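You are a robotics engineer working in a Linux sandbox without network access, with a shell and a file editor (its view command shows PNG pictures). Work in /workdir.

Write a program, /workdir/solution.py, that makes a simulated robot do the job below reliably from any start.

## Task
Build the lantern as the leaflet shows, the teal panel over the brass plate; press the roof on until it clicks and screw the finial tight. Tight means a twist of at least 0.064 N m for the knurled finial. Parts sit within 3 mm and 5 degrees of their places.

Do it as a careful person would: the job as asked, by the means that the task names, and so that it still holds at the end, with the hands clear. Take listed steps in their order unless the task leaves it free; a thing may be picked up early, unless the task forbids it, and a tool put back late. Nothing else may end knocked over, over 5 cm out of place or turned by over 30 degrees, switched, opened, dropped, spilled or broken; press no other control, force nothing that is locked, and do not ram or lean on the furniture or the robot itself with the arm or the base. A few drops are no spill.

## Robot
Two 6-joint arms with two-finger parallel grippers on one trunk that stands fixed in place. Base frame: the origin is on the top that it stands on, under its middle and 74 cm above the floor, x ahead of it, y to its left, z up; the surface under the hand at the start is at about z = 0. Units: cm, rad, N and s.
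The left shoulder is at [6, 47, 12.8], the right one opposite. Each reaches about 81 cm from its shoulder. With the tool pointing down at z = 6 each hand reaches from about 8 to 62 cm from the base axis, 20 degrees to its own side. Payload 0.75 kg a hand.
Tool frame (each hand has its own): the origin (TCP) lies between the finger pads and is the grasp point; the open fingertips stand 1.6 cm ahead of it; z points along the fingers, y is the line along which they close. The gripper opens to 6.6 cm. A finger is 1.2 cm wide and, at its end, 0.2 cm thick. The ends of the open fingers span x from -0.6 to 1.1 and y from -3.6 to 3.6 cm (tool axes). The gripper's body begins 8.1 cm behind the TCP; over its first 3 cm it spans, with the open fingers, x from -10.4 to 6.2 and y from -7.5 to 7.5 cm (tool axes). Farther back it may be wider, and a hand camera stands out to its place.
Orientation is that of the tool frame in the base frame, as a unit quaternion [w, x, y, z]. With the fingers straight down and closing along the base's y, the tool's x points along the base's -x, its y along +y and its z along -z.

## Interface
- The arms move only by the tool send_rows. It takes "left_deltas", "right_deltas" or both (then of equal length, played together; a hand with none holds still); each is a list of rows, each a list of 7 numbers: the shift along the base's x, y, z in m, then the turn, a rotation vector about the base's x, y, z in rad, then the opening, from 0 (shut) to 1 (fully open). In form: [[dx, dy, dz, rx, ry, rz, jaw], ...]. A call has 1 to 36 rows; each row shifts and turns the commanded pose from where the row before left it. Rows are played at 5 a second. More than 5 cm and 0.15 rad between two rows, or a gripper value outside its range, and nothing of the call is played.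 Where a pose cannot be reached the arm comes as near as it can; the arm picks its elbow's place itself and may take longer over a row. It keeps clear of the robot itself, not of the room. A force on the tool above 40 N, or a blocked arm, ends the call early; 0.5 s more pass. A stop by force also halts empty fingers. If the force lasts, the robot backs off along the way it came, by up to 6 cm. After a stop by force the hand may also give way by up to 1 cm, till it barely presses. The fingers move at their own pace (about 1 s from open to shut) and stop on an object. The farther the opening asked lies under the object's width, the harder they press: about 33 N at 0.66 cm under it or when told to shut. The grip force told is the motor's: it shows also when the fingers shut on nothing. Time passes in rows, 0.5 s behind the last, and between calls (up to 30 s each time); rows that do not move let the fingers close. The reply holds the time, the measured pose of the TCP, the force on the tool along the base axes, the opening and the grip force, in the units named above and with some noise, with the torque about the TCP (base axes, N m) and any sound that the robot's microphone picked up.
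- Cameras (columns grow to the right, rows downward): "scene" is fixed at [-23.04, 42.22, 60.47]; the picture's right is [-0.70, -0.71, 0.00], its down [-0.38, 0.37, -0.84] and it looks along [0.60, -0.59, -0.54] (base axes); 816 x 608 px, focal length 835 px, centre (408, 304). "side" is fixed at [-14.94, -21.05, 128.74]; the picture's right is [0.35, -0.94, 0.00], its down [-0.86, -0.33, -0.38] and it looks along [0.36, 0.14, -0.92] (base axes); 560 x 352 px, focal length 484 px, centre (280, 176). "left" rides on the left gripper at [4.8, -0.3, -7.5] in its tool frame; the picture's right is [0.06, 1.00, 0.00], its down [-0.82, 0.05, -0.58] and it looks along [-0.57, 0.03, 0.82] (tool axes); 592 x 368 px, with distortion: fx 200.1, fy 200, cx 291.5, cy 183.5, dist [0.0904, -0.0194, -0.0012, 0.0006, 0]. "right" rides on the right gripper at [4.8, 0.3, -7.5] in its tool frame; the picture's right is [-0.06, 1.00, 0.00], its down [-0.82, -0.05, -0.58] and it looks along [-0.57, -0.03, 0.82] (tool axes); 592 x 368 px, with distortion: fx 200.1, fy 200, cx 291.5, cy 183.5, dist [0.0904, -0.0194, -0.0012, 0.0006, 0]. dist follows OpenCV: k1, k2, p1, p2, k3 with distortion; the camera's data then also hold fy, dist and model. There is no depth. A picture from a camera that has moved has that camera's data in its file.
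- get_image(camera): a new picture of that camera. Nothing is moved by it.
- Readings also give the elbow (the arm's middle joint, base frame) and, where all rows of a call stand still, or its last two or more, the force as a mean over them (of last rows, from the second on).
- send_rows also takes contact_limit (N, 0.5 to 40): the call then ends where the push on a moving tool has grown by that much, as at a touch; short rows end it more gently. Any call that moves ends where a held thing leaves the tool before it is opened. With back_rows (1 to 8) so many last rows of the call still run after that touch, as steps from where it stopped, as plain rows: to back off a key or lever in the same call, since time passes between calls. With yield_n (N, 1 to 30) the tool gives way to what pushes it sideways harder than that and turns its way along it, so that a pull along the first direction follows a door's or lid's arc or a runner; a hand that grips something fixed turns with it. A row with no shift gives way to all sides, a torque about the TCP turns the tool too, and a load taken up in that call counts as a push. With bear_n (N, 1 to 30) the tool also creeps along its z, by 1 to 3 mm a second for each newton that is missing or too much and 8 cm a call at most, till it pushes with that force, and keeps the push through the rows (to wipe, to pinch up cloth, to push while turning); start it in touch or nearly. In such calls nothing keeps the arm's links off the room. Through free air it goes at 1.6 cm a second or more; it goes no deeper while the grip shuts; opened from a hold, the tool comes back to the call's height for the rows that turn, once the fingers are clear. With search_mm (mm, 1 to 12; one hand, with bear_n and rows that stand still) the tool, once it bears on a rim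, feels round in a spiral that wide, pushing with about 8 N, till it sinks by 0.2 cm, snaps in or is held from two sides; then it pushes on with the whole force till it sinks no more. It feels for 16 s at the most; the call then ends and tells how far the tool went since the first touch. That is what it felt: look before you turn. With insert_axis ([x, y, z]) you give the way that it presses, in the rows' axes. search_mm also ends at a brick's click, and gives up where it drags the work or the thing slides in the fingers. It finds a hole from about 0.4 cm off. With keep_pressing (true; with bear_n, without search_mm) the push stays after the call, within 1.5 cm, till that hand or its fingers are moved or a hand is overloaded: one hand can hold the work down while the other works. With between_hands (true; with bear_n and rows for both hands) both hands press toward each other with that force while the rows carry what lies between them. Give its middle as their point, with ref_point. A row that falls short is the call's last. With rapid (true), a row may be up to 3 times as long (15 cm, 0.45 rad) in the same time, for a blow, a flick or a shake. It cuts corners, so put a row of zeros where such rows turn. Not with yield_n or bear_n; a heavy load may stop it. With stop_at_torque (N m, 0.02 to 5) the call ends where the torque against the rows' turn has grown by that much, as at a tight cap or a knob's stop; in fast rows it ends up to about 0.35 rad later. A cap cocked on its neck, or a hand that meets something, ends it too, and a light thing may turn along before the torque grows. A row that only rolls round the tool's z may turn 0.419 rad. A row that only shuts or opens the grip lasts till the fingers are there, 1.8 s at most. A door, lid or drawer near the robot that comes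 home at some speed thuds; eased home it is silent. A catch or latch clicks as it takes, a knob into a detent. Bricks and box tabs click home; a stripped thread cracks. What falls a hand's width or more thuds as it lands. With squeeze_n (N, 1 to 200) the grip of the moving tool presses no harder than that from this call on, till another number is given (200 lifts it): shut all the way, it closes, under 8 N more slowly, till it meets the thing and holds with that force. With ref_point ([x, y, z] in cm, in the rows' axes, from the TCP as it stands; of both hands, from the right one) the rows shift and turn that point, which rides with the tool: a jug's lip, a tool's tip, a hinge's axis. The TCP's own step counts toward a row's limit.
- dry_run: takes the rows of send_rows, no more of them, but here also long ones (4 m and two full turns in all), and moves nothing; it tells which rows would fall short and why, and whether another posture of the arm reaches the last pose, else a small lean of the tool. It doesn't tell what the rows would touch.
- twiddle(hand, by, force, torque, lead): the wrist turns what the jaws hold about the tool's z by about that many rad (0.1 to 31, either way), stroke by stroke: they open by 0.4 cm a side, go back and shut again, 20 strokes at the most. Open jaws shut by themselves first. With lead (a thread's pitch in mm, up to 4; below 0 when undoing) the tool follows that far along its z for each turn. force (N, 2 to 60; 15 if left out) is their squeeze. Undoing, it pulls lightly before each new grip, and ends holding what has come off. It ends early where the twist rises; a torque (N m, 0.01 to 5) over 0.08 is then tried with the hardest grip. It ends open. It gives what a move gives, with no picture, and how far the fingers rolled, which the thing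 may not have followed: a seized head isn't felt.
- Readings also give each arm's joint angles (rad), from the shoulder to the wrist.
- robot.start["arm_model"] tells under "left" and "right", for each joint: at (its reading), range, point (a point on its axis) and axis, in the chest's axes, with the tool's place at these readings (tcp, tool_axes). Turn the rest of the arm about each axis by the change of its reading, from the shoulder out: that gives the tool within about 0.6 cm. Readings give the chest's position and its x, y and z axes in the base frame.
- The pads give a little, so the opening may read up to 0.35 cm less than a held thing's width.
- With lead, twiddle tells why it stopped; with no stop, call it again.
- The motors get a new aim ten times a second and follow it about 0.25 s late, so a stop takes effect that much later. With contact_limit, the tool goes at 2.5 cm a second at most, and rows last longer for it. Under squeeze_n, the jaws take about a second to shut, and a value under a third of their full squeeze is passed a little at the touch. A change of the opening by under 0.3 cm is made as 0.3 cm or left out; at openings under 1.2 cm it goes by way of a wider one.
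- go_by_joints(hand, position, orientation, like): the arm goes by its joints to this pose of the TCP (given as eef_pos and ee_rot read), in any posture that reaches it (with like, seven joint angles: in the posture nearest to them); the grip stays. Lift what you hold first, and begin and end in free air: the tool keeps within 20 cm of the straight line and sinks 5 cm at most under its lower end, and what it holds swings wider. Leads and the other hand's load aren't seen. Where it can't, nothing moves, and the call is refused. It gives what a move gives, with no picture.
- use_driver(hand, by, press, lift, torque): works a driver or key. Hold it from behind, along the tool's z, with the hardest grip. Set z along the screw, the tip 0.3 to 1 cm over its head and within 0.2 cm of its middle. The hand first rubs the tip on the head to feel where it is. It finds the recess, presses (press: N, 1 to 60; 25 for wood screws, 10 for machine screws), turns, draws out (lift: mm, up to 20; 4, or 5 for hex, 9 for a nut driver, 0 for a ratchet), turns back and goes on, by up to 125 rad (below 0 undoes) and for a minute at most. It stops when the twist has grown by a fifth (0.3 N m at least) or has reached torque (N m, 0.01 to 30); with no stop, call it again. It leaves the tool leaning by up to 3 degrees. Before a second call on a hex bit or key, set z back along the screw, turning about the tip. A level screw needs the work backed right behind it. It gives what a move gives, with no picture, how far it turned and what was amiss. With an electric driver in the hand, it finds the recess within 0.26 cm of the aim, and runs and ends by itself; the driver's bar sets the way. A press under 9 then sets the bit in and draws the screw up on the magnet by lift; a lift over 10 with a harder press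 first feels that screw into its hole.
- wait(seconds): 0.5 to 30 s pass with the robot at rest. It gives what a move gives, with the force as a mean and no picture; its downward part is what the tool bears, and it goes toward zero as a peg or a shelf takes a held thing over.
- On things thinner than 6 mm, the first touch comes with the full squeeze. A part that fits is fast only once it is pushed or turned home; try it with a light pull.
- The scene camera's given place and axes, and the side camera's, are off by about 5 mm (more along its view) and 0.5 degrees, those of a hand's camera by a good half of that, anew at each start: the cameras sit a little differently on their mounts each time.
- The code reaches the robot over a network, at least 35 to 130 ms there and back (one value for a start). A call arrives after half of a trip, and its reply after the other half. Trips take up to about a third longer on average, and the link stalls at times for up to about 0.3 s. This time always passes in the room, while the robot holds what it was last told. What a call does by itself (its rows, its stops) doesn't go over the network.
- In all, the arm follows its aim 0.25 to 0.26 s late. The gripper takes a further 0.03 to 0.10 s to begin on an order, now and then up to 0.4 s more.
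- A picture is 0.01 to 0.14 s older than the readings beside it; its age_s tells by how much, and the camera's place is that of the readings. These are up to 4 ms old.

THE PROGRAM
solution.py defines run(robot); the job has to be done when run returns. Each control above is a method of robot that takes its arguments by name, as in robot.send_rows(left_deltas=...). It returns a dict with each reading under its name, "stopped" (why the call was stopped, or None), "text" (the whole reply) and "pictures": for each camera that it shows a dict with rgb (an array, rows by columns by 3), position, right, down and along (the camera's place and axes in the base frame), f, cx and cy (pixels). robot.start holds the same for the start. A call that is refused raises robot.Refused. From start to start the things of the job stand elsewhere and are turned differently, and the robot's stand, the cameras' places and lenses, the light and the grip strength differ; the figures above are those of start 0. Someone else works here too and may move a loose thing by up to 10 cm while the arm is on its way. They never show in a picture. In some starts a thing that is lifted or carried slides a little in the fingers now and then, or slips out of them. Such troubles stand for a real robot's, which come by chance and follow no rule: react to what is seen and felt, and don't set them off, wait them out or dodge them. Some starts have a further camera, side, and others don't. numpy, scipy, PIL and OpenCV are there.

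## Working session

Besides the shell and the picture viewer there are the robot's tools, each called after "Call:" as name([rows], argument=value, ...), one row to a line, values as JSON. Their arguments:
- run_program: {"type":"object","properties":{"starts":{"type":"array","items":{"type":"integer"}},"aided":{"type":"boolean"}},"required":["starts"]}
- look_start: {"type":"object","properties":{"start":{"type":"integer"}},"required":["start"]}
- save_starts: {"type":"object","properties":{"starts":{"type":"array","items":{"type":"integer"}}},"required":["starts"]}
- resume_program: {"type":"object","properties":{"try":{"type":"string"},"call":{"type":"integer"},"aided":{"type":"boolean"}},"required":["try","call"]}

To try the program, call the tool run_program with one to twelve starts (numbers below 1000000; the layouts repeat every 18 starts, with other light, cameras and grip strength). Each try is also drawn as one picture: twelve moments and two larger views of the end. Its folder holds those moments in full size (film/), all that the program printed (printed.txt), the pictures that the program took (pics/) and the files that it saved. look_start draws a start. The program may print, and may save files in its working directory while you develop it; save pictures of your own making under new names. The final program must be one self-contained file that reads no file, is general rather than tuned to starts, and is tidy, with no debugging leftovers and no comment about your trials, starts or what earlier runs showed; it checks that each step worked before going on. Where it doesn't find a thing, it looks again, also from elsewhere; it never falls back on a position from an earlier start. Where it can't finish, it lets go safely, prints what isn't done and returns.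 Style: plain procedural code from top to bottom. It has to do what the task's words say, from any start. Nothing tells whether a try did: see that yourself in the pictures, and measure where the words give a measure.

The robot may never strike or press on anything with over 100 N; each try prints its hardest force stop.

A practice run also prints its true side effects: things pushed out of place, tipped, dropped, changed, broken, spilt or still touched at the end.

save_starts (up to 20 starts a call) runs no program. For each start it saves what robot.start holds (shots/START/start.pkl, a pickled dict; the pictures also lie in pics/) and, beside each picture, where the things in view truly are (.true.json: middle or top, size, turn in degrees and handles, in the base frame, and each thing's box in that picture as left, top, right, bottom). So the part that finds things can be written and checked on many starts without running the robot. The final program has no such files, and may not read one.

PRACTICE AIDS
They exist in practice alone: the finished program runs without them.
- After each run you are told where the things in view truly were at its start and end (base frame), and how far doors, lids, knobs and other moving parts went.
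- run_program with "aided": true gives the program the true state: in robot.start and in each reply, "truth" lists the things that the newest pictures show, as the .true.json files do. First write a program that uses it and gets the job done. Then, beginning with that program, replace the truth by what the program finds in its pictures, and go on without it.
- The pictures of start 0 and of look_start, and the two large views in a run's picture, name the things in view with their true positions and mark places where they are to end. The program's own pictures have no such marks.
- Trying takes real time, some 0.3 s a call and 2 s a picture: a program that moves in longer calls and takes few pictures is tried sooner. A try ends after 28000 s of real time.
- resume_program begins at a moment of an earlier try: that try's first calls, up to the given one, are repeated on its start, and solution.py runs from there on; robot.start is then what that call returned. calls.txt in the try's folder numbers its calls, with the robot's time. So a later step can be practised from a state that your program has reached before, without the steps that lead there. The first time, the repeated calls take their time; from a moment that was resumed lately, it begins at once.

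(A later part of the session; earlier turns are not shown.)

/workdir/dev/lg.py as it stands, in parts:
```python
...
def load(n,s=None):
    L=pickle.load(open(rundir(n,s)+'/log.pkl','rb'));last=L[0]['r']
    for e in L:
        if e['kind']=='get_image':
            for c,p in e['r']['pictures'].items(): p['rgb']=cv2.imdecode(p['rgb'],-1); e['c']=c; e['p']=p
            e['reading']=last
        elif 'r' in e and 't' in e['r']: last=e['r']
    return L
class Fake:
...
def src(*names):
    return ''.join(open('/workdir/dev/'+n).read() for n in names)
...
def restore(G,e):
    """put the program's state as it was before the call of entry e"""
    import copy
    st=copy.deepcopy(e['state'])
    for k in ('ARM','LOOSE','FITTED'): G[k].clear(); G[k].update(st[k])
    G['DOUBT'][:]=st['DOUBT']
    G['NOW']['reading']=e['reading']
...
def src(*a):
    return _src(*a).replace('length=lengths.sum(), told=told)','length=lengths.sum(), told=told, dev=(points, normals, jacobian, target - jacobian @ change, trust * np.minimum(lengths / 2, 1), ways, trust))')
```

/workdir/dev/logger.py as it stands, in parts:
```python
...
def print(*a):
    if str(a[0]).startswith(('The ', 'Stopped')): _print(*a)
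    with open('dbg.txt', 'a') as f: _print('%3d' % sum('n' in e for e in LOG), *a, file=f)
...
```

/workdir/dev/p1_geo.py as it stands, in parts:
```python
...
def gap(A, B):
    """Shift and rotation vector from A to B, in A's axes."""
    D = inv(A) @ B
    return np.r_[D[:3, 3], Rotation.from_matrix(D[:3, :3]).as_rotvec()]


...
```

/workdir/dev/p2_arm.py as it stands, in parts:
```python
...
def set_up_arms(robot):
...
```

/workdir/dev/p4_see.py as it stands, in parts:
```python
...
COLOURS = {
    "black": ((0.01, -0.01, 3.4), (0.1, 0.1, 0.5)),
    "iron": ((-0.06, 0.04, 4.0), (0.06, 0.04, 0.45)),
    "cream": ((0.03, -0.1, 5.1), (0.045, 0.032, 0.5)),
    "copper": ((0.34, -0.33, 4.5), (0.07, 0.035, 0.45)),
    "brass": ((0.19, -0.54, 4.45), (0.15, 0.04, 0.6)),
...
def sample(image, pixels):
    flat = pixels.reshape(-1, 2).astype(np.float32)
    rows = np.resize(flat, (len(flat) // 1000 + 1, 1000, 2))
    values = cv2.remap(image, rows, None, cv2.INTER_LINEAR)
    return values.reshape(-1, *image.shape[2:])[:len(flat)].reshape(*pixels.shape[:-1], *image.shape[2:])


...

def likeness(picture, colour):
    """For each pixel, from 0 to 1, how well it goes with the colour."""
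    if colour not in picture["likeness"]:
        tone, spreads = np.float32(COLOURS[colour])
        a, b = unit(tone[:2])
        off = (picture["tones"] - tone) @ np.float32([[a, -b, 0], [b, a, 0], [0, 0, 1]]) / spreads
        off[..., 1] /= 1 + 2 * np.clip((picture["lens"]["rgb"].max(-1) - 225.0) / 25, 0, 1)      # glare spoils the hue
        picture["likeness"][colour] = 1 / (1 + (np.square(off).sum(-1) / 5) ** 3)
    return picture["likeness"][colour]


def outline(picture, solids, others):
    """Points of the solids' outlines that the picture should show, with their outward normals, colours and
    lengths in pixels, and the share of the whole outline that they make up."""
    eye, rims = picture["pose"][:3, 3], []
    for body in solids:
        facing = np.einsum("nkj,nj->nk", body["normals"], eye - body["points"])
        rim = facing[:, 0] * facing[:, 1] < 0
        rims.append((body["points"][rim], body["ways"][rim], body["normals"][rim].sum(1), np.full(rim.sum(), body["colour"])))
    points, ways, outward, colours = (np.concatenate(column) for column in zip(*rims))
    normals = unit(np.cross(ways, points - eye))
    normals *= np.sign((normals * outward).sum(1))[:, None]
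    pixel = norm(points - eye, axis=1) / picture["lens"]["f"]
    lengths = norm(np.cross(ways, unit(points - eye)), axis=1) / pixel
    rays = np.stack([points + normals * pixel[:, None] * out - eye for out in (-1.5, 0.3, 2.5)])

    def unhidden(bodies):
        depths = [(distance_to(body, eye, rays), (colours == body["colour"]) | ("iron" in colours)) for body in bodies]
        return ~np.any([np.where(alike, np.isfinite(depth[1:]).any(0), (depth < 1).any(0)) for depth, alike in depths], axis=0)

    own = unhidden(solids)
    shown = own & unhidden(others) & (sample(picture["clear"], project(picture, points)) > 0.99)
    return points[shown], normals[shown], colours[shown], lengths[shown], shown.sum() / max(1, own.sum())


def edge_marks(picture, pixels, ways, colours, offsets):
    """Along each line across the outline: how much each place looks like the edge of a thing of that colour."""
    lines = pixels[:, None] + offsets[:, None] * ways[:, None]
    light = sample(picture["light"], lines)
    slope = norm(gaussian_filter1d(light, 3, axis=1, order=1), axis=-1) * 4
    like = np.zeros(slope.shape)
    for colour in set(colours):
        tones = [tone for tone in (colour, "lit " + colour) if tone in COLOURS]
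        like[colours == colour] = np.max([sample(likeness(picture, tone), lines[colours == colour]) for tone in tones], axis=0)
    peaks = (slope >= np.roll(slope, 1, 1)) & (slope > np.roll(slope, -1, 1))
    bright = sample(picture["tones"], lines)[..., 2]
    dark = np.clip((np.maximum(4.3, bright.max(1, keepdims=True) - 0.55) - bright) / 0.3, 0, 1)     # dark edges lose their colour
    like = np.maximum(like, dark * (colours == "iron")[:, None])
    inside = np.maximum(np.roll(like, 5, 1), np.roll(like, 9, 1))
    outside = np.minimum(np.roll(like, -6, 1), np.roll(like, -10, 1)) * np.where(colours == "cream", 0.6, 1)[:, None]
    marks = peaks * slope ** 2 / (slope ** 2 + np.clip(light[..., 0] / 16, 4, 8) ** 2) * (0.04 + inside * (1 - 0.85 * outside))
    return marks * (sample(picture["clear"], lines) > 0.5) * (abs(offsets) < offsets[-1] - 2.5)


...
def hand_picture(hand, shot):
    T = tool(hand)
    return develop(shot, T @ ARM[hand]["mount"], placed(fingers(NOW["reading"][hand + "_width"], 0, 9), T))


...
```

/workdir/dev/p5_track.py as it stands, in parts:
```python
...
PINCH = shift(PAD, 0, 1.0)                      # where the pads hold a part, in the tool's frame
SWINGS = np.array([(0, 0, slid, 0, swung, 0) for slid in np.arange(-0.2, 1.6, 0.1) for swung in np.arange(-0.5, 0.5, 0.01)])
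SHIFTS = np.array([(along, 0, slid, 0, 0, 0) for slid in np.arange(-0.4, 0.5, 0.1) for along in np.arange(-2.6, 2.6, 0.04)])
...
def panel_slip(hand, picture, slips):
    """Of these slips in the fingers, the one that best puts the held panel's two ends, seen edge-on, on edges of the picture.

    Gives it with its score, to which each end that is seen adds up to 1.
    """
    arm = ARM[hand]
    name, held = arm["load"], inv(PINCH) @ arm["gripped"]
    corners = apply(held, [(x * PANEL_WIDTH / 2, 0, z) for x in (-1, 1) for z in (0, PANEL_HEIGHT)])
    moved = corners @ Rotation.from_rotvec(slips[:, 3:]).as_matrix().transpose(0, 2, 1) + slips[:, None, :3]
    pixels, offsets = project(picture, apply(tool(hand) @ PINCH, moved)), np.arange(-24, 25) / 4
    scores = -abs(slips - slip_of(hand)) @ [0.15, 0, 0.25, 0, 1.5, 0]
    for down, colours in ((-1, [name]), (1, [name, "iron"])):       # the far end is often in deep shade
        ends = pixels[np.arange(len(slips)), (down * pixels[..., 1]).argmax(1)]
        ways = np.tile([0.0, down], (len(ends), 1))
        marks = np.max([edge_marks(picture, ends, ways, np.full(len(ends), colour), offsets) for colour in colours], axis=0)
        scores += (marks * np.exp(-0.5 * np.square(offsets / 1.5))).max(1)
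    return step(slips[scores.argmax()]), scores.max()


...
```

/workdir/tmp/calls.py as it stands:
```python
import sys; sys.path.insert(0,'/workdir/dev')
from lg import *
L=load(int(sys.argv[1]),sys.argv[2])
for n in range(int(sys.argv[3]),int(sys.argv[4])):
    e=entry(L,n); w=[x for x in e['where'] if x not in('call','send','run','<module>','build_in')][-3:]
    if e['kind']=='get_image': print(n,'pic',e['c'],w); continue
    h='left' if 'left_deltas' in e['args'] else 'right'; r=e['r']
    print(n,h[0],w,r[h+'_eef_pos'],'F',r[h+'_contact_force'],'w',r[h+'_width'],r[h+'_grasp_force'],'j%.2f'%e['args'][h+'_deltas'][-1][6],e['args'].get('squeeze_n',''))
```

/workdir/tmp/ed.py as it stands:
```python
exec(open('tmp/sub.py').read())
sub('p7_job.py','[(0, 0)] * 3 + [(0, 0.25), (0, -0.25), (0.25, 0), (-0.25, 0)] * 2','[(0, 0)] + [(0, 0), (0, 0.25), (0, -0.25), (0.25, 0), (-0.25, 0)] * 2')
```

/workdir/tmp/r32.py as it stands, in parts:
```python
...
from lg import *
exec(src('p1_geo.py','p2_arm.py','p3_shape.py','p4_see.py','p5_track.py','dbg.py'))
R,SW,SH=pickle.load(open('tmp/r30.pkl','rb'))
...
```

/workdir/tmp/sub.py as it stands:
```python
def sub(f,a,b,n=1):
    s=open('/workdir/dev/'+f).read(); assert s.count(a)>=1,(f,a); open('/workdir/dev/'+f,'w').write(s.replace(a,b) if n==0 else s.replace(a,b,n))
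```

View /workdir/tmp/a.png

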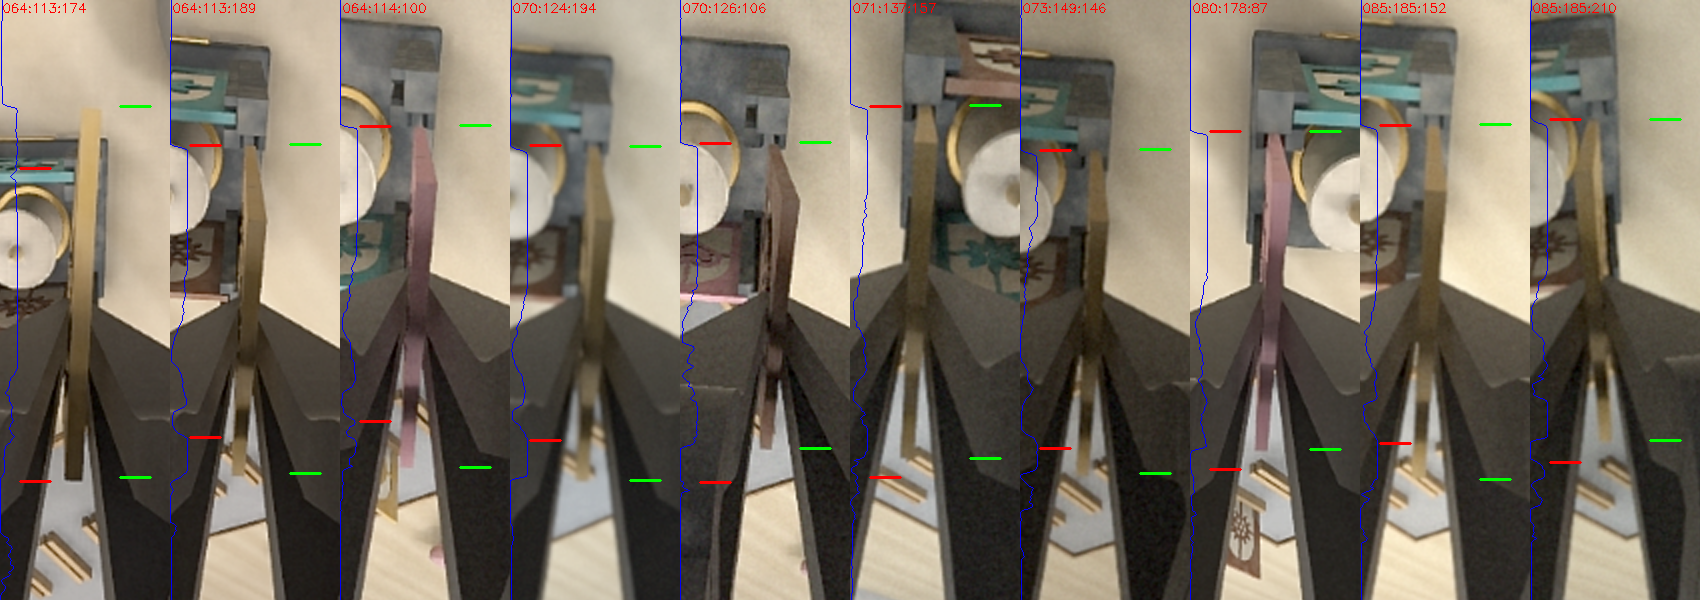

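```bash
cd /workdir && sed -n 1,235p dev/p7_job.py
```

```text
# ---------------------------------------------------------------- the leaflet's steps

LIGHT_GRIP = 2.0        # N: a panel can swivel in it, and so follows its grooves without pushing the frame about
STROKE = 5.0            # rad that the wrist turns the finial between two grips
THREAD = 0.65           # how high the finial stands over the roof's collar when it is just set on


def look_at_frame(hand, away):
    """Look at the frame from the hand's own side. Gives the picture and the frame's pose in it, or None."""
    park(other(hand))
    x, y = LOOSE["frame"][:2, 3]
    ARM[hand]["opening"] = FULL_OPENING
    travel(hand, pointing_down(x, y + SIDE[hand] * away, 13, -90 * SIDE[hand]))
    picture = take_picture(hand)
    return picture, see(hand, picture, "frame")


def set_frame(place=WORK_PLACE, taker=None):
    """Stand the frame on a place, with a corner toward the robot. Held by a panel, it is slid there."""
    lift = 0.3 if handles("frame")[0] in PANELS else 2.8
    for _ in range(4):
        hand = take("frame", hand_for("frame") if "frame" in LOOSE else "right", taker)
        start, opening = tool(hand) @ ARM[hand]["grip"], OPENING[handles("frame")[0]]
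        goal = upright(*place, 0, yaw_of(start) + wrap(45 - yaw_of(start), 90))
        down = goal @ inv(ARM[hand]["grip"])
        try:
            move(hand, raised(tool(hand), lift), pace=1.0)
            move(hand, raised(down, lift), pace=min(2.0, 3 * lift))
            settle(hand, down, within=0.15, tries=2, pace=0.8)
        except Slipped as slip:
            print(f"Looking for the frame anew: {slip}.")
        held = tool(hand) @ ARM[hand]["grip"]
        let_go(hand, opening)
        note_place("frame", upright(*held[:2, 3], 0, yaw_of(held)))
        if look_at_frame(hand, 11)[1] is None:
            find("frame", hand)
        if frame_is_at(place):
            return hand
    raise Trouble("the frame can't be set in its place")


def frame_is_at(place):
    return norm(LOOSE["frame"][:2, 3] - place) < 1.3 and abs(wrap(yaw_of(LOOSE["frame"]) - 45, 90)) < 15


def fetch_frame(hand):
    """Find the frame with this free hand, and set it back if it has been moved to where the hand reaches it."""
    find("frame", hand)
    if not frame_is_at(WORK_PLACE) and choose_grasp(hand, "frame") is not None:
        set_frame()


def plate_scores(picture, frame):
    """For each side of the base that faces the camera: how much yellower and brighter its middle is than its ends."""
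    scores = {}
    for side in range(4):
        T = frame @ turn(z=90 * side) @ shift(0, -4.5, 0.75)
        middle = apply(T, [(x, 0, z) for x in (-1, -0.5, 0, 0.5, 1) for z in (-0.1, 0.1)])
        ends = apply(T, [(x, 0, z) for x in (-3, -2.4, 2.4, 3) for z in (-0.1, 0.1)])
        pixels = project(picture, np.vstack([middle, ends]))
        if apply(inv(T), picture["pose"][:3, 3])[1] < -3 and sample(picture["clear"], pixels).min() > 0.99:
            yellow = -sample(picture["tones"], pixels)[:, 1]
            scores[side] = np.median(yellow[:len(middle)]) - np.median(yellow[len(middle):])
    return scores


def find_plate(first_hand):
    """Look at the frame's base from the sides. Gives the turn from the frame's -y side to the one with the brass plate."""
    for away in (11, 15, 7):
        for hand in (first_hand, other(first_hand)):
            picture, seen = look_at_frame(hand, away)
            scores = {} if seen is None else plate_scores(picture, seen)
            if scores and max(scores.values()) > 0.1:
                return turn(z=90 * max(scores, key=scores.get))
    raise Trouble("the brass plate isn't to be seen")


def see_frame(hand, picture):
    """The frame's pose as the hand sees it; where this picture doesn't show it, it is looked for."""
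    frame = see(hand, picture, "frame")
    if frame is None:
        if ARM[hand]["load"]:
            raise Astray("the frame isn't where it was")
        here = inv(LOOSE["frame"]) @ tool(hand)
        if not look_around(hand, "frame"):
            raise Trouble("the frame isn't to be found")
        travel(hand, LOOSE["frame"] @ here)
    return LOOSE["frame"] if frame is None else frame


def hover(hand, place, within, looks=6):
    """Bring the held part to a place over the frame by sight. Gives the frame's pose as the hand sees it."""
    for turns in range(looks):
        picture = take_picture(hand)
        see_load(hand, picture)
        frame = see_frame(hand, picture)
        error = gap(frame @ place, tool(hand) @ ARM[hand]["grip"])
        if turns == looks - 1 and norm(error[:3]) > 1:
            raise Astray(f"the {ARM[hand]['load']} doesn't come to its place")
        if turns == looks - 1 or (norm(error[:2] / within) < 1 and abs(error[2]) < 0.25 and norm(error[3:]) < 0.025):
            return frame
        carry(hand, frame @ place, pace=1.5)


def lower(hand, *places, pace=0.4, point=(0, 0, 0)):
    """Move the held part through places where it may meet something. Gives how far a point of it ends off the last one."""
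    carry(hand, *places, pace=pace, free=False)
    if ARM[hand]["load"] not in PANELS or places[-1][2, 3] > POST_TOP - 0.5:    # deeper down, the posts hide a panel's ends
        see_load(hand, take_picture(hand))
    return apply(tool(hand) @ ARM[hand]["grip"] - places[-1], point) @ places[-1][:3, :3]


def choose_seat(hand, seats, headroom, yaw=0.0):
    frame, grip = LOOSE["frame"], ARM[hand]["grip"]
    goals = reached(hand, [frame @ seat @ inv(grip) for seat in seats], headroom)
    if not goals:
        raise Astray("the frame is out of reach")
    return inv(frame) @ nearest_in_yaw(goals, yaw) @ grip


def leave(hand, seat, opening, rise):
    """Let go of the held part and tell whether it is then seen on its seat; where it isn't, it is gripped again."""
    arm, name = ARM[hand], ARM[hand]["load"]
    FITTED[name] = seat
    let_go(hand, opening, rise)
    for _ in range(2):
        picture = take_picture(hand)
        frame = see_frame(hand, picture)
        off = see_seat(picture, name, frame)
        if off is not None and abs(off).max() < 0.28:
            return True
        move(hand, raised(frame @ seat @ inv(arm["gripped"]), rise + 1.5))
    del FITTED[name]
    settle(hand, frame @ seat @ inv(arm["gripped"]), within=0.15, tries=2, pace=1.0)
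    set_opening(hand, 0)
    arm.update(load=name, grip=arm["gripped"])
    return False


def fit_candle(hand):
    own = yaw_of(tool(hand) @ ARM[hand]["grip"]) - yaw_of(tool(hand))
    seat = choose_seat(hand, [upright(0, 0, FLOOR, yaw + own) for yaw in (0, 90, 180, 270)], 10, 20)
    travel(hand, LOOSE["frame"] @ raised(seat, 9.5) @ inv(ARM[hand]["grip"]))
    frame = hover(hand, raised(seat, 9.2), 0.3)
    for _ in range(8):
        carry(hand, frame @ raised(seat, 0.9), pace=1.5)
        frame = hover(hand, raised(seat, 0.9), 0.12)
        if lower(hand, frame @ seat)[2] < 0.35 and leave(hand, seat, 5.0, 8):
            return
    raise Trouble("the candle doesn't go into its ring")


def near_end(hand):
    """Which end of the held panel, along its own x, is under the hand's camera: 1 or -1."""
    return np.sign(ARM[hand]["gripped"][0, 0])


def leaning(hand, seat, lean, inward, depth):
    """The held panel's place on the frame, leaning by so many degrees, with its near corner so deep in the groove and so far
    from the groove's back."""
    near = near_end(hand)
    corner = shift(near * PANEL_WIDTH / 2)
    return seat @ shift(-near * inward, 0, POST_TOP - FLOOR - depth) @ corner @ turn(y=near * lean) @ inv(corner)


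def runs_free(hand, place):
    """Whether the panel at this place is in both grooves: then it follows a firm push, and is held loosely afterward."""
    for depth in (2, 3.5):
        set_opening(hand, 0)
        lag = lower(hand, raised(place, -depth), pace=0.6)[2]
        if lag > 1.4:
            break
        set_opening(hand, 0, LIGHT_GRIP)
        if lag < 0.7:
            return True
    set_opening(hand, 0)
    return False


def slide_home(hand, frame, seat, place):
    """Slide the panel from this place in the grooves down to its seat; tells whether it is left there."""
    arm = ARM[hand]
    if place[2, 3] < FLOOR + 3.5:
        set_opening(hand, 0, LIGHT_GRIP)
    elif not runs_free(hand, place):      # held up at its far corner, it has swung its top toward the camera
        arm["grip"] = PINCH @ turn(y=-24) @ inv(PINCH) @ arm["gripped"]
        return False
    for deeper in (0.15, 0.6, 0.6):
        carry(hand, frame @ leaning(hand, seat, -1, -0.12, POST_TOP - FLOOR + deeper), pace=0.8, free=False)
        if leave(hand, seat, 1.8, 4.5):
            return True
    return False


def draw_out(hand):
    """Lift the held panel out of the grooves. Where the frame comes up with it, set that down again and give False."""
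    bottom = apply(tool(hand) @ ARM[hand]["grip"], SHAPES[ARM[hand]["load"]][0]["corners"])[:, 2].min()
    rise = POST_TOP + 1.5 - bottom
    move(hand, raised(tool(hand), rise), pace=0.8)
    picture = take_picture(hand)
    found = fit(picture, solids_of("frame"), raised(LOOSE["frame"], rise / 2), spread(1, 1, 2, 6, 4), surroundings("frame"), 14)
    if found["share"] > 0.7 and found["pose"][2, 3] > 1.5:
        move(hand, raised(tool(hand), -found["pose"][2, 3]), pace=0.8, free=False)
        note_place("frame", upright(*found["pose"][:2, 3], 0, yaw_of(found["pose"])))
        return False
    see_load(hand, picture)
    return True


def regrip_panel(hand, place):
    """Open the fingers and, by sight, shut them where they would hold the panel at this place. Gives the frame's pose."""
    set_opening(hand, 2.4)
    frame = see_frame(hand, take_picture(hand))
    settle(hand, frame @ place @ inv(ARM[hand]["gripped"]), within=0.15, tries=2, pace=0.8)
    set_opening(hand, 0)
    return frame


def unwedge(hand, seat):
    """Level a panel that is cocked between its grooves by a push on its high end, and grip it anew. Gives the frame's pose."""
    arm, name = ARM[hand], ARM[hand]["load"]
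    arm["load"] = None
    height = (tool(hand) @ arm["gripped"])[2, 3] - FLOOR
    regrip_panel(hand, seat @ shift(-1.6 * near_end(hand), 0, height))
    move(hand, raised(tool(hand), -np.clip(height - 2, 0, 2)), pace=0.5, free=False)
    move(hand, tool(hand))
    frame = regrip_panel(hand, raised(seat, (tool(hand) @ arm["gripped"])[2, 3] - FLOOR))
    if not holding(hand):       # it has run down by itself
        frame = regrip_panel(hand, seat)
    arm.update(load=name, grip=arm["gripped"])
    return frame


def fit_panel(hand, side):
    """Slide the held panel down the grooves; it leans at first, so that one corner enters after the other."""
```

```bash
cd /workdir && python tmp/calls.py 85 185 146 175 | cut -c1-150
```

```text
146 l ['grip_part', 'settle', 'move'] [30.99, 25.38, 6.89] F [-2.5, 1.8, -2.2] w 2.41 0.0 j0.36 
147 l ['g', 'grip_part', 'set_opening'] [31.03, 25.38, 6.9] F [1.5, -0.7, -0.5] w 0.18 32.8 j0.00 200
148 l ['pick_up', 'move'] [31.0, 25.37, 9.64] F [-0.3, -0.5, -1.8] w 0.18 32.8 j0.00 
149 l ['fit_panel', 'travel', 'move'] [14.18, 2.61, 17.14] F [0.3, -3.1, 0.9] w 0.18 33.5 j0.00 
150 pic left ['g', 'hover', 'take_picture']
151 l ['hover', 'carry', 'move'] [14.07, 2.53, 17.75] F [0.6, 1.8, -1.4] w 0.18 33.0 j0.00 
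152 pic left ['g', 'hover', 'take_picture']
153 l ['lower', 'carry', 'move'] [13.89, 2.58, 16.56] F [-0.6, 6.5, -3.0] w 0.18 33.2 j0.00 
154 pic left ['g', 'lower', 'take_picture']
155 l ['fit_panel', 'set_opening'] [13.91, 2.56, 16.59] F [-0.7, 8.0, -3.7] w 0.27 4.9 j0.00 2.0
156 l ['fit_panel', 'carry', 'move'] [14.73, 3.41, 14.59] F [-1.3, 8.3, -3.9] w 0.29 3.4 j0.00 
157 l ['slide_home', 'runs_free', 'set_opening'] [14.73, 3.4, 14.63] F [-1.6, 7.8, -3.8] w 0.18 32.8 j0.00 200
158 l ['lower', 'carry', 'move'] [14.7, 3.24, 14.08] F [1.1, -0.9, 16.2] w 0.2 32.8 j0.00 
159 l ['slide_home', 'runs_free', 'set_opening'] [14.69, 3.24, 14.07] F [1.6, -0.8, 15.2] w 0.2 33.2 j0.00 200
160 l ['g', 'draw_out', 'move'] [14.69, 3.14, 17.91] F [1.7, -6.4, 3.0] w 0.18 33.6 j0.00 
161 pic left ['g', 'draw_out', 'take_picture']
162 l ['stand_aside', 'travel', 'move'] [13.09, 21.35, 8.79] F [-0.5, 2.7, 2.0] w 0.18 33.0 j0.00 
163 l ['stand_aside', 'carry', 'move'] [13.37, 21.05, 6.57] F [-0.7, 4.9, 5.9] w 0.18 32.9 j0.00 
164 l ['square_panel', 'shift_grip', 'set_opening'] [13.38, 21.05, 6.53] F [-0.2, 3.7, 1.3] w 1.27 0.0 j0.20 200
165 l ['shift_grip', 'settle', 'move'] [13.43, 21.34, 7.97] F [1.3, -3.6, 0.0] w 1.27 0.0 j0.20 
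166 l ['shift_grip', 'settle', 'move'] [13.24, 21.61, 8.17] F [0.5, -1.0, 0.6] w 1.27 0.0 j0.20 
167 l ['square_panel', 'shift_grip', 'set_opening'] [13.24, 21.6, 8.18] F [-1.0, 4.8, -1.9] w 0.0 26.4 j0.00 200
168 l ['square_panel', 'shift_grip', 'set_opening'] [13.24, 21.59, 8.2] F [-2.6, 5.0, -2.6] w 1.3 0.1 j0.20 200
169 l ['shift_grip', 'settle', 'move'] [13.36, 21.61, 6.39] F [0.0, 0.6, -2.1] w 1.3 0.1 j0.20 
170 l ['square_panel', 'shift_grip', 'set_opening'] [13.29, 21.56, 6.41] F [-1.0, 3.4, -0.6] w 0.18 33.5 j0.00 200
171 l ['fit_panel', 'square_panel', 'set_opening'] [13.3, 21.54, 6.43] F [-0.3, 2.8, -2.1] w 1.27 0.0 j0.20 200
172 l ['fit_panel', 'square_panel', 'move'] [11.56, 21.48, 6.46] F [0.8, -2.7, 0.6] w 1.27 0.0 j0.20 
173 l ['square_panel', 'let_go', 'set_opening'] [11.53, 21.47, 6.45] F [1.1, -2.9, 0.8] w 2.38 0.1 j0.36 200
174 l ['square_panel', 'let_go', 'move'] [11.47, 21.46, 10.87] F [-1.1, 2.1, -2.5] w 2.38 0.0 j0.36 
```

```bash
cd /workdir && cat > tmp/ed1.py <<'E'
exec(open('tmp/sub.py').read())
sub('p4_see.py','''def likeness(picture, colour):
    """For each pixel, from 0 to 1, how well it goes with the colour."""
''','''def likeness(picture, colour):
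    """For each pixel, from 0 to 1, how well it goes with the colour."""
''')
sub('p4_see.py','''def outline(picture, solids, others):''','''def likeness_in_any_light(picture, colour):
    return np.max([likeness(picture, tone) for tone in (colour, "lit " + colour) if tone in COLOURS], axis=0)


def outline(picture, solids, others):''')
E
grep -n "likeness(" dev/p*.py; cat tmp/sub.py
```

```text
dev/p4_see.py:57:def likeness(picture, colour):
dev/p4_see.py:100:        like[colours == colour] = np.max([sample(likeness(picture, tone), lines[colours == colour]) for tone in tones], axis=0)
dev/p4_see.py:178:    like = cv2.GaussianBlur(likeness(picture, solids[0]["colour"]) * picture["clear"], (0, 0), 1)
dev/p5_track.py:142:    foot, top = sample(likeness(picture, name), project(picture, apply(T, corners))).mean(1)
def sub(f,a,b,n=1):
    s=open('/workdir/dev/'+f).read(); assert s.count(a)>=1,(f,a); open('/workdir/dev/'+f,'w').write(s.replace(a,b) if n==0 else s.replace(a,b,n))
```

```bash
cd /workdir && cat > tmp/ed1.py <<'E'
exec(open('tmp/sub.py').read())
sub('p4_see.py','''def outline(picture, solids, others):''','''def tones_of(colour):
    return [tone for tone in (colour, "lit " + colour) if tone in COLOURS]


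def outline(picture, solids, others):''')
sub('p4_see.py','''        tones = [tone for tone in (colour, "lit " + colour) if tone in COLOURS]
        like[colours == colour] = np.max([sample(likeness(picture, tone), lines[colours == colour]) for tone in tones], axis=0)
''','''        own = colours == colour
        like[own] = np.max([sample(likeness(picture, tone), lines[own]) for tone in tones_of(colour)], axis=0)
''')
sub('p5_track.py','''    Gives it with its score, to which each end that is seen adds up to 1.
''','''    Gives it with its score, to which each end that is seen adds up to 1; the panel's colour beyond an end counts against it.
''')
sub('p5_track.py','''    for down, colours in ((-1, [name])''','''    like = np.max([likeness(picture, tone) for tone in tones_of(name)], axis=0)
    nearby = cv2.dilate(cv2.blur(like, (3, 1)), np.ones((1, 15)))
    for down, colours in ((-1, [name])''')
sub('p5_track.py','''        scores += (marks * np.exp(-0.5 * np.square(offsets / 1.5))).max(1)
''','''        beyond = sample(nearby, ends[:, None] + np.arange(3, 9)[:, None] * ways[:, None]).mean(1)
        scores += (marks * np.exp(-0.5 * np.square(offsets / 1.5))).max(1) - 0.8 * beyond
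''')
sub('p5_track.py','np.arange(-0.5, 0.5, 0.01)','np.arange(-0.8, 0.5, 0.01)')
E
python tmp/ed1.py && cat > tmp/r33.py <<'E'
import sys; sys.path.insert(0,'dev')
from lg import *
exec(src('p1_geo.py','p2_arm.py','p3_shape.py','p4_see.py','p5_track.py','dbg.py'))
R,SW,SH=pickle.load(open('tmp/r30.pkl','rb')); out=[]
for (d,c,name,sq,prev,sc,prof,top,bot),(d2,st,e) in zip(R,pickle.load(open('tmp/heldpics.pkl','rb'))):
    if d=='052:104': continue
    e['p']['rgb']=cv2.imdecode(e['p']['rgb'],-1); set_up_arms(Fake(st)); restore(globals(),e); h=e['c']
    s,score=panel_slip(h,hand_picture(h,e['p']),SHIFTS if sq else SWINGS)
    out.append((d,c,name,sq,prev,(SH if sq else SW)[sc.argmax()],sc.max(),gap(np.eye(4),s),score))
pickle.dump(out,open('tmp/r33.pkl','wb'))
f=lambda s:'(%.2f %.2f %.0f)'%(s[0],s[2],np.degrees(s[4]))
for d,c,name,sq,prev,old,so,new,sn in out:
    if sq or abs(new[4])>0.1 or abs(prev[4])>0.3: print(d,c,name,'SQ' if sq else '','prev',f(prev),'old',f(old),'%.2f'%so,'new',f(new),'%.2f'%sn)
E
python tmp/r33.py > tmp/o33.txt; wc -l tmp/o33.txt; cat tmp/o33.txt | cut -c1-120 | head -90
```

```text
71 tmp/o33.txt
064:113 174 gold  prev (-0.00 -0.00 -24) old (0.00 0.20 -25) 0.12 new (0.00 -0.20 14) -0.22
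064:113 181 gold SQ prev (-0.00 -0.00 -0) old (-0.60 -0.00 0) 1.57 new (-0.60 -0.00 0) 1.16
064:113 185 gold SQ prev (-0.00 0.00 0) old (0.04 -0.00 0) 1.76 new (0.04 -0.00 0) 1.39
064:113 196 gold SQ prev (0.00 -0.00 -0) old (-0.04 -0.10 0) 1.80 new (-0.04 -0.10 0) 1.43
064:114 66 teal  prev (-0.00 -0.00 -24) old (0.00 -0.10 -23) 0.17 new (0.00 0.10 23) -1.22
064:114 72 teal SQ prev (0.00 0.00 0) old (0.08 -0.10 0) 1.82 new (0.08 -0.10 0) 1.80
064:114 109 pink SQ prev (0.00 0.00 -0) old (-0.28 -0.00 0) 1.88 new (-0.28 -0.00 0) 1.88
064:115 117 brown  prev (0.01 -0.10 1) old (0.00 -0.10 -22) 1.12 new (0.00 -0.20 -19) 0.83
064:115 120 brown  prev (-0.00 -0.11 -22) old (0.00 0.00 -21) 1.42 new (0.00 0.00 -21) 1.40
064:115 122 brown  prev (0.00 -0.02 -21) old (0.00 0.00 -21) 1.40 new (0.00 0.00 -21) 1.39
064:115 124 brown  prev (0.00 -0.01 -21) old (0.00 0.00 -21) 1.64 new (0.00 0.00 -21) 1.61
064:115 131 brown SQ prev (0.00 0.00 0) old (2.12 -0.00 0) 0.70 new (2.12 -0.00 0) 0.68
064:115 135 brown SQ prev (0.00 -0.00 0) old (0.24 -0.00 0) 1.84 new (0.24 -0.00 0) 1.81
064:116 200 gold  prev (-0.00 -0.00 -24) old (0.00 0.30 -19) 0.53 new (0.00 -0.20 14) 0.21
064:116 207 gold SQ prev (0.00 0.00 0) old (-0.32 0.30 0) 1.07 new (-0.32 0.30 0) 0.50
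064:116 212 gold SQ prev (0.00 0.00 -0) old (0.04 0.20 0) 1.10 new (0.04 0.20 0) 0.55
064:116 233 gold  prev (-0.00 -0.00 -24) old (0.00 0.90 -8) 0.49 new (0.00 0.90 -8) -0.28
064:116 240 gold SQ prev (0.00 -0.00 0) old (-1.32 0.40 0) 0.92 new (-1.24 -0.30 0) 0.42
064:116 245 gold SQ prev (0.00 0.00 -0) old (0.04 0.30 0) 0.89 new (0.04 0.30 0) 0.37
064:116 266 gold  prev (0.00 -0.00 -24) old (0.00 0.90 -18) 1.28 new (0.00 0.90 -18) 0.28
064:116 272 gold SQ prev (0.00 0.00 -0) old (1.16 0.40 0) 0.36 new (1.64 0.10 0) -0.49
064:118 52 teal  prev (-0.00 -0.00 -21) old (0.00 -0.10 0) 1.10 new (0.00 -0.10 0) 0.94
064:122 137 brown  prev (-0.00 -0.00 -24) old (0.00 0.00 -4) 0.08 new (0.00 0.00 -4) -0.84
064:122 143 brown SQ prev (0.00 0.00 0) old (-1.44 -0.20 0) 0.77 new (-1.16 -0.40 0) 0.29
064:122 148 brown SQ prev (0.00 0.00 0) old (-1.68 -0.00 0) 0.78 new (-1.68 -0.00 0) 0.67
064:122 153 brown SQ prev (0.00 0.00 0) old (-1.52 -0.00 0) 0.79 new (-1.36 -0.10 0) 0.68
070:124 176 gold  prev (-0.00 -0.00 -24) old (0.00 0.10 -24) 0.17 new (0.00 0.10 -24) -0.64
070:124 183 gold SQ prev (-0.00 0.00 0) old (0.08 -0.00 0) 1.75 new (0.08 -0.00 0) 1.36
070:124 200 gold SQ prev (0.00 0.00 0) old (0.04 -0.00 0) 1.72 new (0.04 -0.00 0) 1.34
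070:124 226 gold  prev (-0.00 -0.00 -24) old (0.00 0.10 -24) 0.17 new (0.00 -0.20 -24) -0.82
070:124 232 gold SQ prev (0.00 0.00 0) old (-0.48 -0.10 0) 1.56 new (-0.48 -0.10 0) 1.12
070:124 236 gold SQ prev (0.00 0.00 0) old (0.08 -0.00 0) 1.56 new (0.08 -0.00 0) 1.14
070:126 119 brown  prev (-0.00 -0.00 -24) old (0.00 -0.10 -23) 1.05 new (0.00 -0.10 -23) 0.17
070:126 125 brown SQ prev (0.00 -0.00 0) old (-0.24 -0.00 0) 1.86 new (-0.24 -0.00 0) 1.84
070:133 163 gold SQ prev (0.00 0.00 0) old (0.12 -0.00 0) 1.65 new (0.12 -0.00 0) 1.08
071:137 160 gold  prev (0.00 -0.20 -17) old (0.00 0.30 -17) 1.60 new (0.00 0.30 -17) 1.45
071:137 162 gold  prev (0.00 0.30 -17) old (0.00 0.30 -17) 1.78 new (0.00 0.30 -17) 1.63
071:137 164 gold  prev (0.00 0.30 -17) old (0.00 0.30 -17) 1.76 new (0.00 0.30 -17) 1.53
071:137 166 gold  prev (-0.00 0.30 -17) old (0.00 0.30 -17) 1.74 new (0.00 0.30 -17) 1.58
071:137 168 gold  prev (-0.00 0.30 -17) old (0.00 0.30 -17) 1.81 new (0.00 0.30 -17) 1.63
071:137 174 gold SQ prev (0.00 0.00 0) old (2.44 -0.00 0) 0.67 new (2.44 -0.00 0) 0.40
071:137 179 gold SQ prev (0.00 0.00 0) old (0.08 -0.10 0) 1.72 new (0.08 -0.10 0) 1.16
073:149 153 gold  prev (-0.00 -0.00 -24) old (0.00 0.20 -23) 0.84 new (0.00 -0.20 16) 0.38
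073:149 160 gold SQ prev (-0.00 0.00 0) old (-0.08 0.20 0) 1.47 new (-0.08 0.20 0) 1.14
073:149 188 gold  prev (-0.00 0.00 -24) old (0.00 0.10 -5) 1.24 new (0.00 0.10 -5) 0.51
073:149 195 gold SQ prev (0.00 -0.00 -0) old (1.52 -0.20 0) 1.31 new (1.52 -0.20 0) 0.94
073:149 199 gold SQ prev (-0.00 0.00 -0) old (-0.08 0.20 0) 1.53 new (-0.08 0.20 0) 1.19
073:149 214 gold  prev (-0.00 -0.00 -24) old (0.00 0.00 -17) 0.84 new (0.00 0.50 -14) 0.37
073:149 220 gold SQ prev (-0.00 -0.00 0) old (0.04 0.20 0) 1.66 new (0.04 0.20 0) 1.32
073:149 236 gold  prev (-0.00 -0.00 -24) old (0.00 0.00 -26) 0.97 new (0.00 0.00 -26) 0.91
073:149 243 gold SQ prev (0.00 -0.00 0) old (-1.36 0.40 0) 0.88 new (-1.36 0.40 0) 0.52
073:149 247 gold SQ prev (-0.00 0.00 0) old (0.04 0.20 0) 1.50 new (0.04 0.20 0) 1.15
073:149 262 gold  prev (0.00 -0.00 -24) old (0.00 -0.10 -9) 0.83 new (0.00 -0.10 -9) 0.17
073:149 269 gold SQ prev (0.00 -0.00 0) old (-0.76 0.40 0) 1.37 new (-0.72 0.40 0) 1.01
073:149 273 gold SQ prev (0.00 0.00 -0) old (0.04 0.20 0) 1.52 new (0.04 0.20 0) 1.16
073:149 286 gold  prev (-0.00 -0.00 -24) old (0.00 -0.10 -19) 0.87 new (0.00 0.10 -18) 0.72
073:149 293 gold SQ prev (0.00 -0.00 0) old (0.00 0.30 0) 1.52 new (0.00 0.30 0) 1.18
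073:149 308 gold  prev (-0.00 -0.00 -24) old (0.00 0.00 -15) 0.86 new (0.00 0.50 -13) 0.37
073:149 314 gold SQ prev (0.00 0.00 -0) old (-0.60 0.30 0) 1.31 new (-0.60 0.30 0) 0.92
073:149 318 gold SQ prev (0.00 0.00 0) old (-0.04 0.20 0) 1.52 new (-0.04 0.20 0) 1.16
073:149 340 gold  prev (-0.00 -0.00 -24) old (0.00 -0.20 -18) 0.82 new (0.00 0.40 -14) 0.56
073:149 346 gold SQ prev (0.00 0.00 -0) old (-0.04 0.10 0) 1.45 new (-0.04 0.10 0) 1.07
080:174 121 brown  prev (0.02 -0.20 -0) old (0.00 -0.10 -6) 1.20 new (0.00 -0.10 -6) 1.02
080:174 126 brown  prev (0.00 -0.00 -6) old (0.00 -0.10 -7) 0.97 new (0.00 0.60 -6) 0.83
080:174 135 brown  prev (-0.00 0.00 -24) old (0.00 0.70 10) 0.86 new (0.00 0.70 10) 0.75
080:181 152 gold  prev (-0.00 -0.00 -24) old (0.00 0.10 -23) 0.84 new (0.00 -0.20 13) 0.12
085:185 161 gold  prev (-0.00 -0.00 -24) old (0.00 0.20 -24) 0.95 new (0.00 -0.20 18) 0.37
085:195 59 teal  prev (0.01 -0.22 -17) old (0.00 0.10 -20) 1.37 new (0.00 0.10 -21) 0.76
085:195 61 teal  prev (0.01 0.08 -20) old (0.00 0.10 -20) 1.52 new (0.00 0.10 -21) 0.92
085:195 63 teal  prev (0.01 0.08 -20) old (0.00 0.10 -20) 1.53 new (0.00 0.10 -21) 0.94
085:195 73 teal SQ prev (0.00 0.00 -0) old (-1.08 -0.30 0) 1.03 new (-1.08 -0.30 0) 0.20
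```

```bash
cd /workdir && cat > tmp/r34.py <<'E'
import sys,time; sys.path.insert(0,'dev')
from lg import *
code=src('p1_geo.py','p2_arm.py','p3_shape.py','p4_see.py','p5_track.py','dbg.py')
A="        marks = np.max([edge_marks(picture, ends, ways, np.full(len(ends), colour), offsets) for colour in colours], axis=0)"
assert A in code
code=code.replace(A,"        marks = np.max([edge_marks(picture, ends + (aside, 0), ways, np.full(len(ends), colour), offsets) for colour in colours for aside in (-1.5,0,1.5)], axis=0)")
code=code.replace("np.arange(-0.2, 1.6, 0.1)","np.arange(-1.0, 1.6, 0.1)")
exec(code)
O=pickle.load(open('tmp/r33.pkl','rb')); out=[]
H=[x for x in pickle.load(open('tmp/heldpics.pkl','rb')) if x[0]!='052:104']
def job(i):
    (d,c,name,sq,prev,old,so,new,sn),(d2,st,e)=O[i],H[i]
    e['p']['rgb']=cv2.imdecode(e['p']['rgb'],-1); set_up_arms(Fake(st)); restore(globals(),e); h=e['c']
    t=time.time(); s,score=panel_slip(h,hand_picture(h,e['p']),SHIFTS if sq else SWINGS)
    return O[i]+(gap(np.eye(4),s),score,time.time()-t)
import multiprocessing as mp
cv2.setNumThreads(0)
with mp.Pool(mp.cpu_count()) as p: out=p.map(job,range(len(O)),20)
pickle.dump(out,open('tmp/r34.pkl','wb'))
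f=lambda s:'(%.2f %.2f %.0f)'%(s[0],s[2],np.degrees(s[4]))
for d,c,name,sq,prev,old,so,new,sn,n2,s2,t in out:
    da=abs(n2-new)
    if da[0]>0.2 or da[4]>0.06 or da[2]>0.45: print(d,c,name,'SQ' if sq else '','prev',f(prev),'new',f(new),'%.2f'%sn,'n2',f(n2),'%.2f'%s2)
print(np.mean([o[-1] for o in out]))
E
nproc; timeout 570 python tmp/r34.py > tmp/o34.txt; wc -l tmp/o34.txt; cat tmp/o34.txt | cut -c1-120 | head -70
```

```text
2
304 tmp/o34.txt
052:103 62 teal  prev (-0.00 0.00 -0) new (0.00 0.10 -1) 0.99 n2 (0.00 -0.80 0) 1.29
052:103 88 pink  prev (-0.00 0.00 0) new (0.00 0.30 -2) 1.28 n2 (0.00 -0.40 -1) 1.70
052:103 90 pink  prev (-0.00 0.29 -2) new (0.00 0.30 -1) 1.39 n2 (0.00 -0.60 0) 1.58
052:103 92 pink  prev (-0.01 0.28 -1) new (0.00 0.30 -1) 1.40 n2 (0.00 -0.60 0) 1.51
052:103 94 pink  prev (-0.01 0.29 -1) new (0.00 0.30 -1) 1.36 n2 (0.00 -0.60 0) 1.61
052:103 96 pink  prev (-0.01 0.28 -1) new (0.00 0.30 -1) 1.25 n2 (0.00 -0.60 -1) 1.46
052:103 98 pink  prev (-0.01 0.29 -1) new (0.00 0.30 -3) 1.25 n2 (0.00 -0.90 -1) 1.50
052:103 117 brown  prev (0.00 0.00 0) new (0.00 0.20 -1) 1.16 n2 (0.00 -0.40 -1) 1.32
052:105 64 teal  prev (0.00 -0.09 0) new (0.00 -0.10 1) 1.03 n2 (0.00 -0.60 1) 1.25
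052:105 79 teal  prev (0.00 -0.09 0) new (0.00 -0.10 1) 1.04 n2 (0.00 -0.70 1) 1.23
052:105 135 brown  prev (-0.00 -0.09 -0) new (0.00 -0.10 0) 1.11 n2 (0.00 -0.60 0) 1.52
052:105 139 brown  prev (0.00 -0.23 0) new (0.00 -0.10 0) 1.31 n2 (0.00 -0.70 1) 1.61
052:105 172 gold  prev (-0.02 0.00 0) new (0.00 0.10 -1) 1.28 n2 (0.00 -0.40 0) 1.40
052:105 174 gold  prev (-0.01 0.01 0) new (0.00 0.00 0) 1.35 n2 (0.00 -1.00 1) 1.38
052:106 50 teal  prev (0.00 -0.00 0) new (0.00 -0.10 1) 1.08 n2 (0.00 -1.00 2) 1.16
052:106 52 teal  prev (0.04 -0.08 1) new (0.00 0.00 1) 0.88 n2 (0.00 -1.00 2) 1.19
052:106 54 teal  prev (0.03 -0.01 0) new (0.00 -0.10 1) 1.07 n2 (0.00 -0.90 2) 1.19
052:106 56 teal  prev (0.03 -0.08 1) new (0.00 -0.10 2) 1.06 n2 (0.00 -1.00 2) 1.24
052:106 58 teal  prev (0.04 -0.08 2) new (0.00 0.00 1) 1.17 n2 (0.00 -0.90 2) 1.37
052:106 62 teal  prev (0.03 -0.01 1) new (0.00 0.00 1) 1.08 n2 (0.00 -1.00 2) 1.14
052:106 67 teal  prev (0.03 -0.02 1) new (0.00 0.00 1) 1.06 n2 (0.00 -1.00 2) 1.20
052:106 71 teal  prev (0.03 -0.01 0) new (0.00 -0.10 1) 1.09 n2 (0.00 -1.00 2) 1.29
052:106 73 teal  prev (0.04 -0.08 1) new (0.00 -0.10 2) 1.02 n2 (0.00 -0.70 2) 1.09
052:107 155 gold  prev (0.02 -0.09 0) new (0.00 0.20 -1) 0.85 n2 (0.00 -0.30 0) 1.14
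052:109 98 pink  prev (0.00 -0.00 -0) new (0.00 -0.10 -1) 1.60 n2 (0.00 -0.60 0) 1.66
052:109 125 brown  prev (-0.00 0.00 0) new (0.00 -0.20 1) 1.24 n2 (0.00 -0.70 1) 1.63
052:109 127 brown  prev (0.01 -0.20 1) new (0.00 0.00 1) 1.14 n2 (0.00 -0.80 1) 1.71
052:109 129 brown  prev (0.01 0.01 1) new (0.00 0.00 1) 1.26 n2 (0.00 -0.90 2) 1.60
052:109 131 brown  prev (0.01 0.00 1) new (0.00 0.00 1) 1.28 n2 (0.00 -0.80 1) 1.64
052:109 133 brown  prev (0.01 0.00 1) new (0.00 0.00 1) 1.26 n2 (0.00 -1.00 1) 1.56
052:110 128 brown  prev (-0.03 0.48 -2) new (0.00 0.50 -2) 1.56 n2 (0.00 -0.30 -1) 1.58
052:110 130 brown  prev (-0.02 0.49 -2) new (0.00 0.50 -4) 0.67 n2 (0.00 -0.50 -3) 1.21
052:110 133 brown  prev (-0.02 0.50 -4) new (0.00 0.50 -2) 1.44 n2 (0.00 -0.50 -1) 1.47
052:110 135 brown  prev (-0.00 0.49 -2) new (0.00 0.50 -2) 1.32 n2 (0.00 -0.20 -1) 1.42
052:110 139 brown  prev (-0.02 0.49 -2) new (0.00 0.50 -2) 1.34 n2 (0.00 -0.20 -1) 1.53
052:110 141 brown  prev (-0.02 0.48 -2) new (0.00 0.50 -2) 1.43 n2 (0.00 -0.20 -1) 1.51
052:111 121 brown  prev (0.01 0.00 0) new (0.00 0.00 1) 1.57 n2 (0.00 -0.50 1) 1.71
052:111 125 brown  prev (0.01 0.01 0) new (0.00 0.00 -1) 1.33 n2 (0.00 -0.80 0) 1.52
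052:111 157 gold  prev (0.01 -0.20 1) new (0.00 0.10 0) 1.68 n2 (0.00 -0.50 1) 1.87
064:113 109 pink  prev (-0.00 0.00 -0) new (0.00 0.60 1) 1.59 n2 (0.00 -0.30 2) 1.76
064:113 131 brown  prev (0.00 -0.00 -0) new (0.00 0.00 1) 1.23 n2 (0.00 -0.90 2) 1.65
064:113 133 brown  prev (0.00 -0.02 0) new (0.00 0.00 1) 1.12 n2 (0.00 -0.80 2) 1.71
064:113 135 brown  prev (-0.00 -0.02 1) new (0.00 0.00 1) 1.17 n2 (0.00 -0.90 2) 1.66
064:113 137 brown  prev (0.00 -0.02 0) new (0.00 0.00 1) 1.27 n2 (0.00 -0.90 2) 1.64
064:113 174 gold  prev (-0.00 -0.00 -24) new (0.00 -0.20 14) -0.22 n2 (0.00 1.20 13) -0.01
064:114 66 teal  prev (-0.00 -0.00 -24) new (0.00 0.10 23) -1.22 n2 (0.00 -0.70 -25) -0.03
064:114 100 pink  prev (0.00 0.00 0) new (0.00 -0.10 -1) 1.22 n2 (0.00 -1.00 0) 1.52
064:114 111 pink  prev (0.00 0.00 -0) new (0.00 0.00 0) 1.12 n2 (0.00 -0.80 1) 1.61
064:114 113 pink  prev (-0.00 -0.02 -0) new (0.00 0.00 0) 1.20 n2 (0.00 -1.00 1) 1.58
064:115 111 brown  prev (0.00 -0.00 0) new (0.00 -0.10 1) 1.46 n2 (0.00 -1.00 2) 1.62
064:115 115 brown  prev (0.01 -0.10 1) new (0.00 -0.10 1) 1.58 n2 (0.00 -1.00 2) 1.65
064:115 117 brown  prev (0.01 -0.10 1) new (0.00 -0.20 -19) 0.83 n2 (0.00 -0.30 2) 1.55
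064:116 67 teal  prev (-0.00 0.00 0) new (0.00 0.00 -1) 1.17 n2 (0.00 -0.50 0) 1.34
064:116 69 teal  prev (-0.04 -0.02 -0) new (0.00 0.00 -1) 1.28 n2 (0.00 -0.80 0) 1.39
064:116 71 teal  prev (-0.03 -0.01 -1) new (0.00 0.00 -1) 1.21 n2 (0.00 -0.80 -1) 1.26
064:116 74 teal  prev (-0.04 -0.01 -1) new (0.00 0.00 -1) 1.20 n2 (0.00 -0.60 0) 1.27
064:116 76 teal  prev (-0.03 -0.01 -1) new (0.00 0.00 -1) 1.19 n2 (0.00 -0.80 -1) 1.30
064:116 80 teal  prev (-0.03 -0.09 -0) new (0.00 0.00 -1) 1.20 n2 (0.00 -0.80 0) 1.43
064:116 82 teal  prev (-0.04 -0.02 -0) new (0.00 0.00 -1) 1.29 n2 (0.00 -0.70 -1) 1.48
064:116 84 teal  prev (-0.04 -0.02 -1) new (0.00 0.00 -2) 1.10 n2 (0.00 -1.00 -1) 1.18
064:116 104 pink  prev (0.00 0.00 -0) new (0.00 0.00 0) 1.60 n2 (0.00 -0.60 1) 1.63
064:116 108 pink  prev (0.01 -0.01 0) new (0.00 0.00 0) 1.65 n2 (0.00 -0.70 1) 1.73
064:116 110 pink  prev (0.01 -0.01 -0) new (0.00 0.00 0) 1.55 n2 (0.00 -0.60 1) 1.64
064:116 255 gold  prev (0.00 0.32 -8) new (0.00 0.00 0) 0.59 n2 (0.00 -1.00 1) 1.21
064:117 114 brown  prev (0.00 0.00 -0) new (0.00 0.00 0) 1.50 n2 (0.00 -0.50 1) 1.65
064:117 116 brown  prev (0.01 0.02 0) new (0.00 0.10 0) 1.26 n2 (0.00 -0.70 1) 1.45
064:119 61 teal  prev (-0.00 0.00 -0) new (0.00 0.00 0) 1.23 n2 (0.00 -0.50 1) 1.36
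064:120 57 teal  prev (0.00 -0.00 -0) new (0.00 0.60 -1) 1.14 n2 (0.00 -0.40 1) 1.19
064:121 79 teal  prev (0.00 -0.00 0) new (0.00 -0.10 -2) 1.19 n2 (0.00 -0.60 -1) 1.37
064:121 83 teal  prev (-0.04 -0.10 -1) new (0.00 -0.20 -2) 0.93 n2 (0.00 -1.00 -1) 1.39
```

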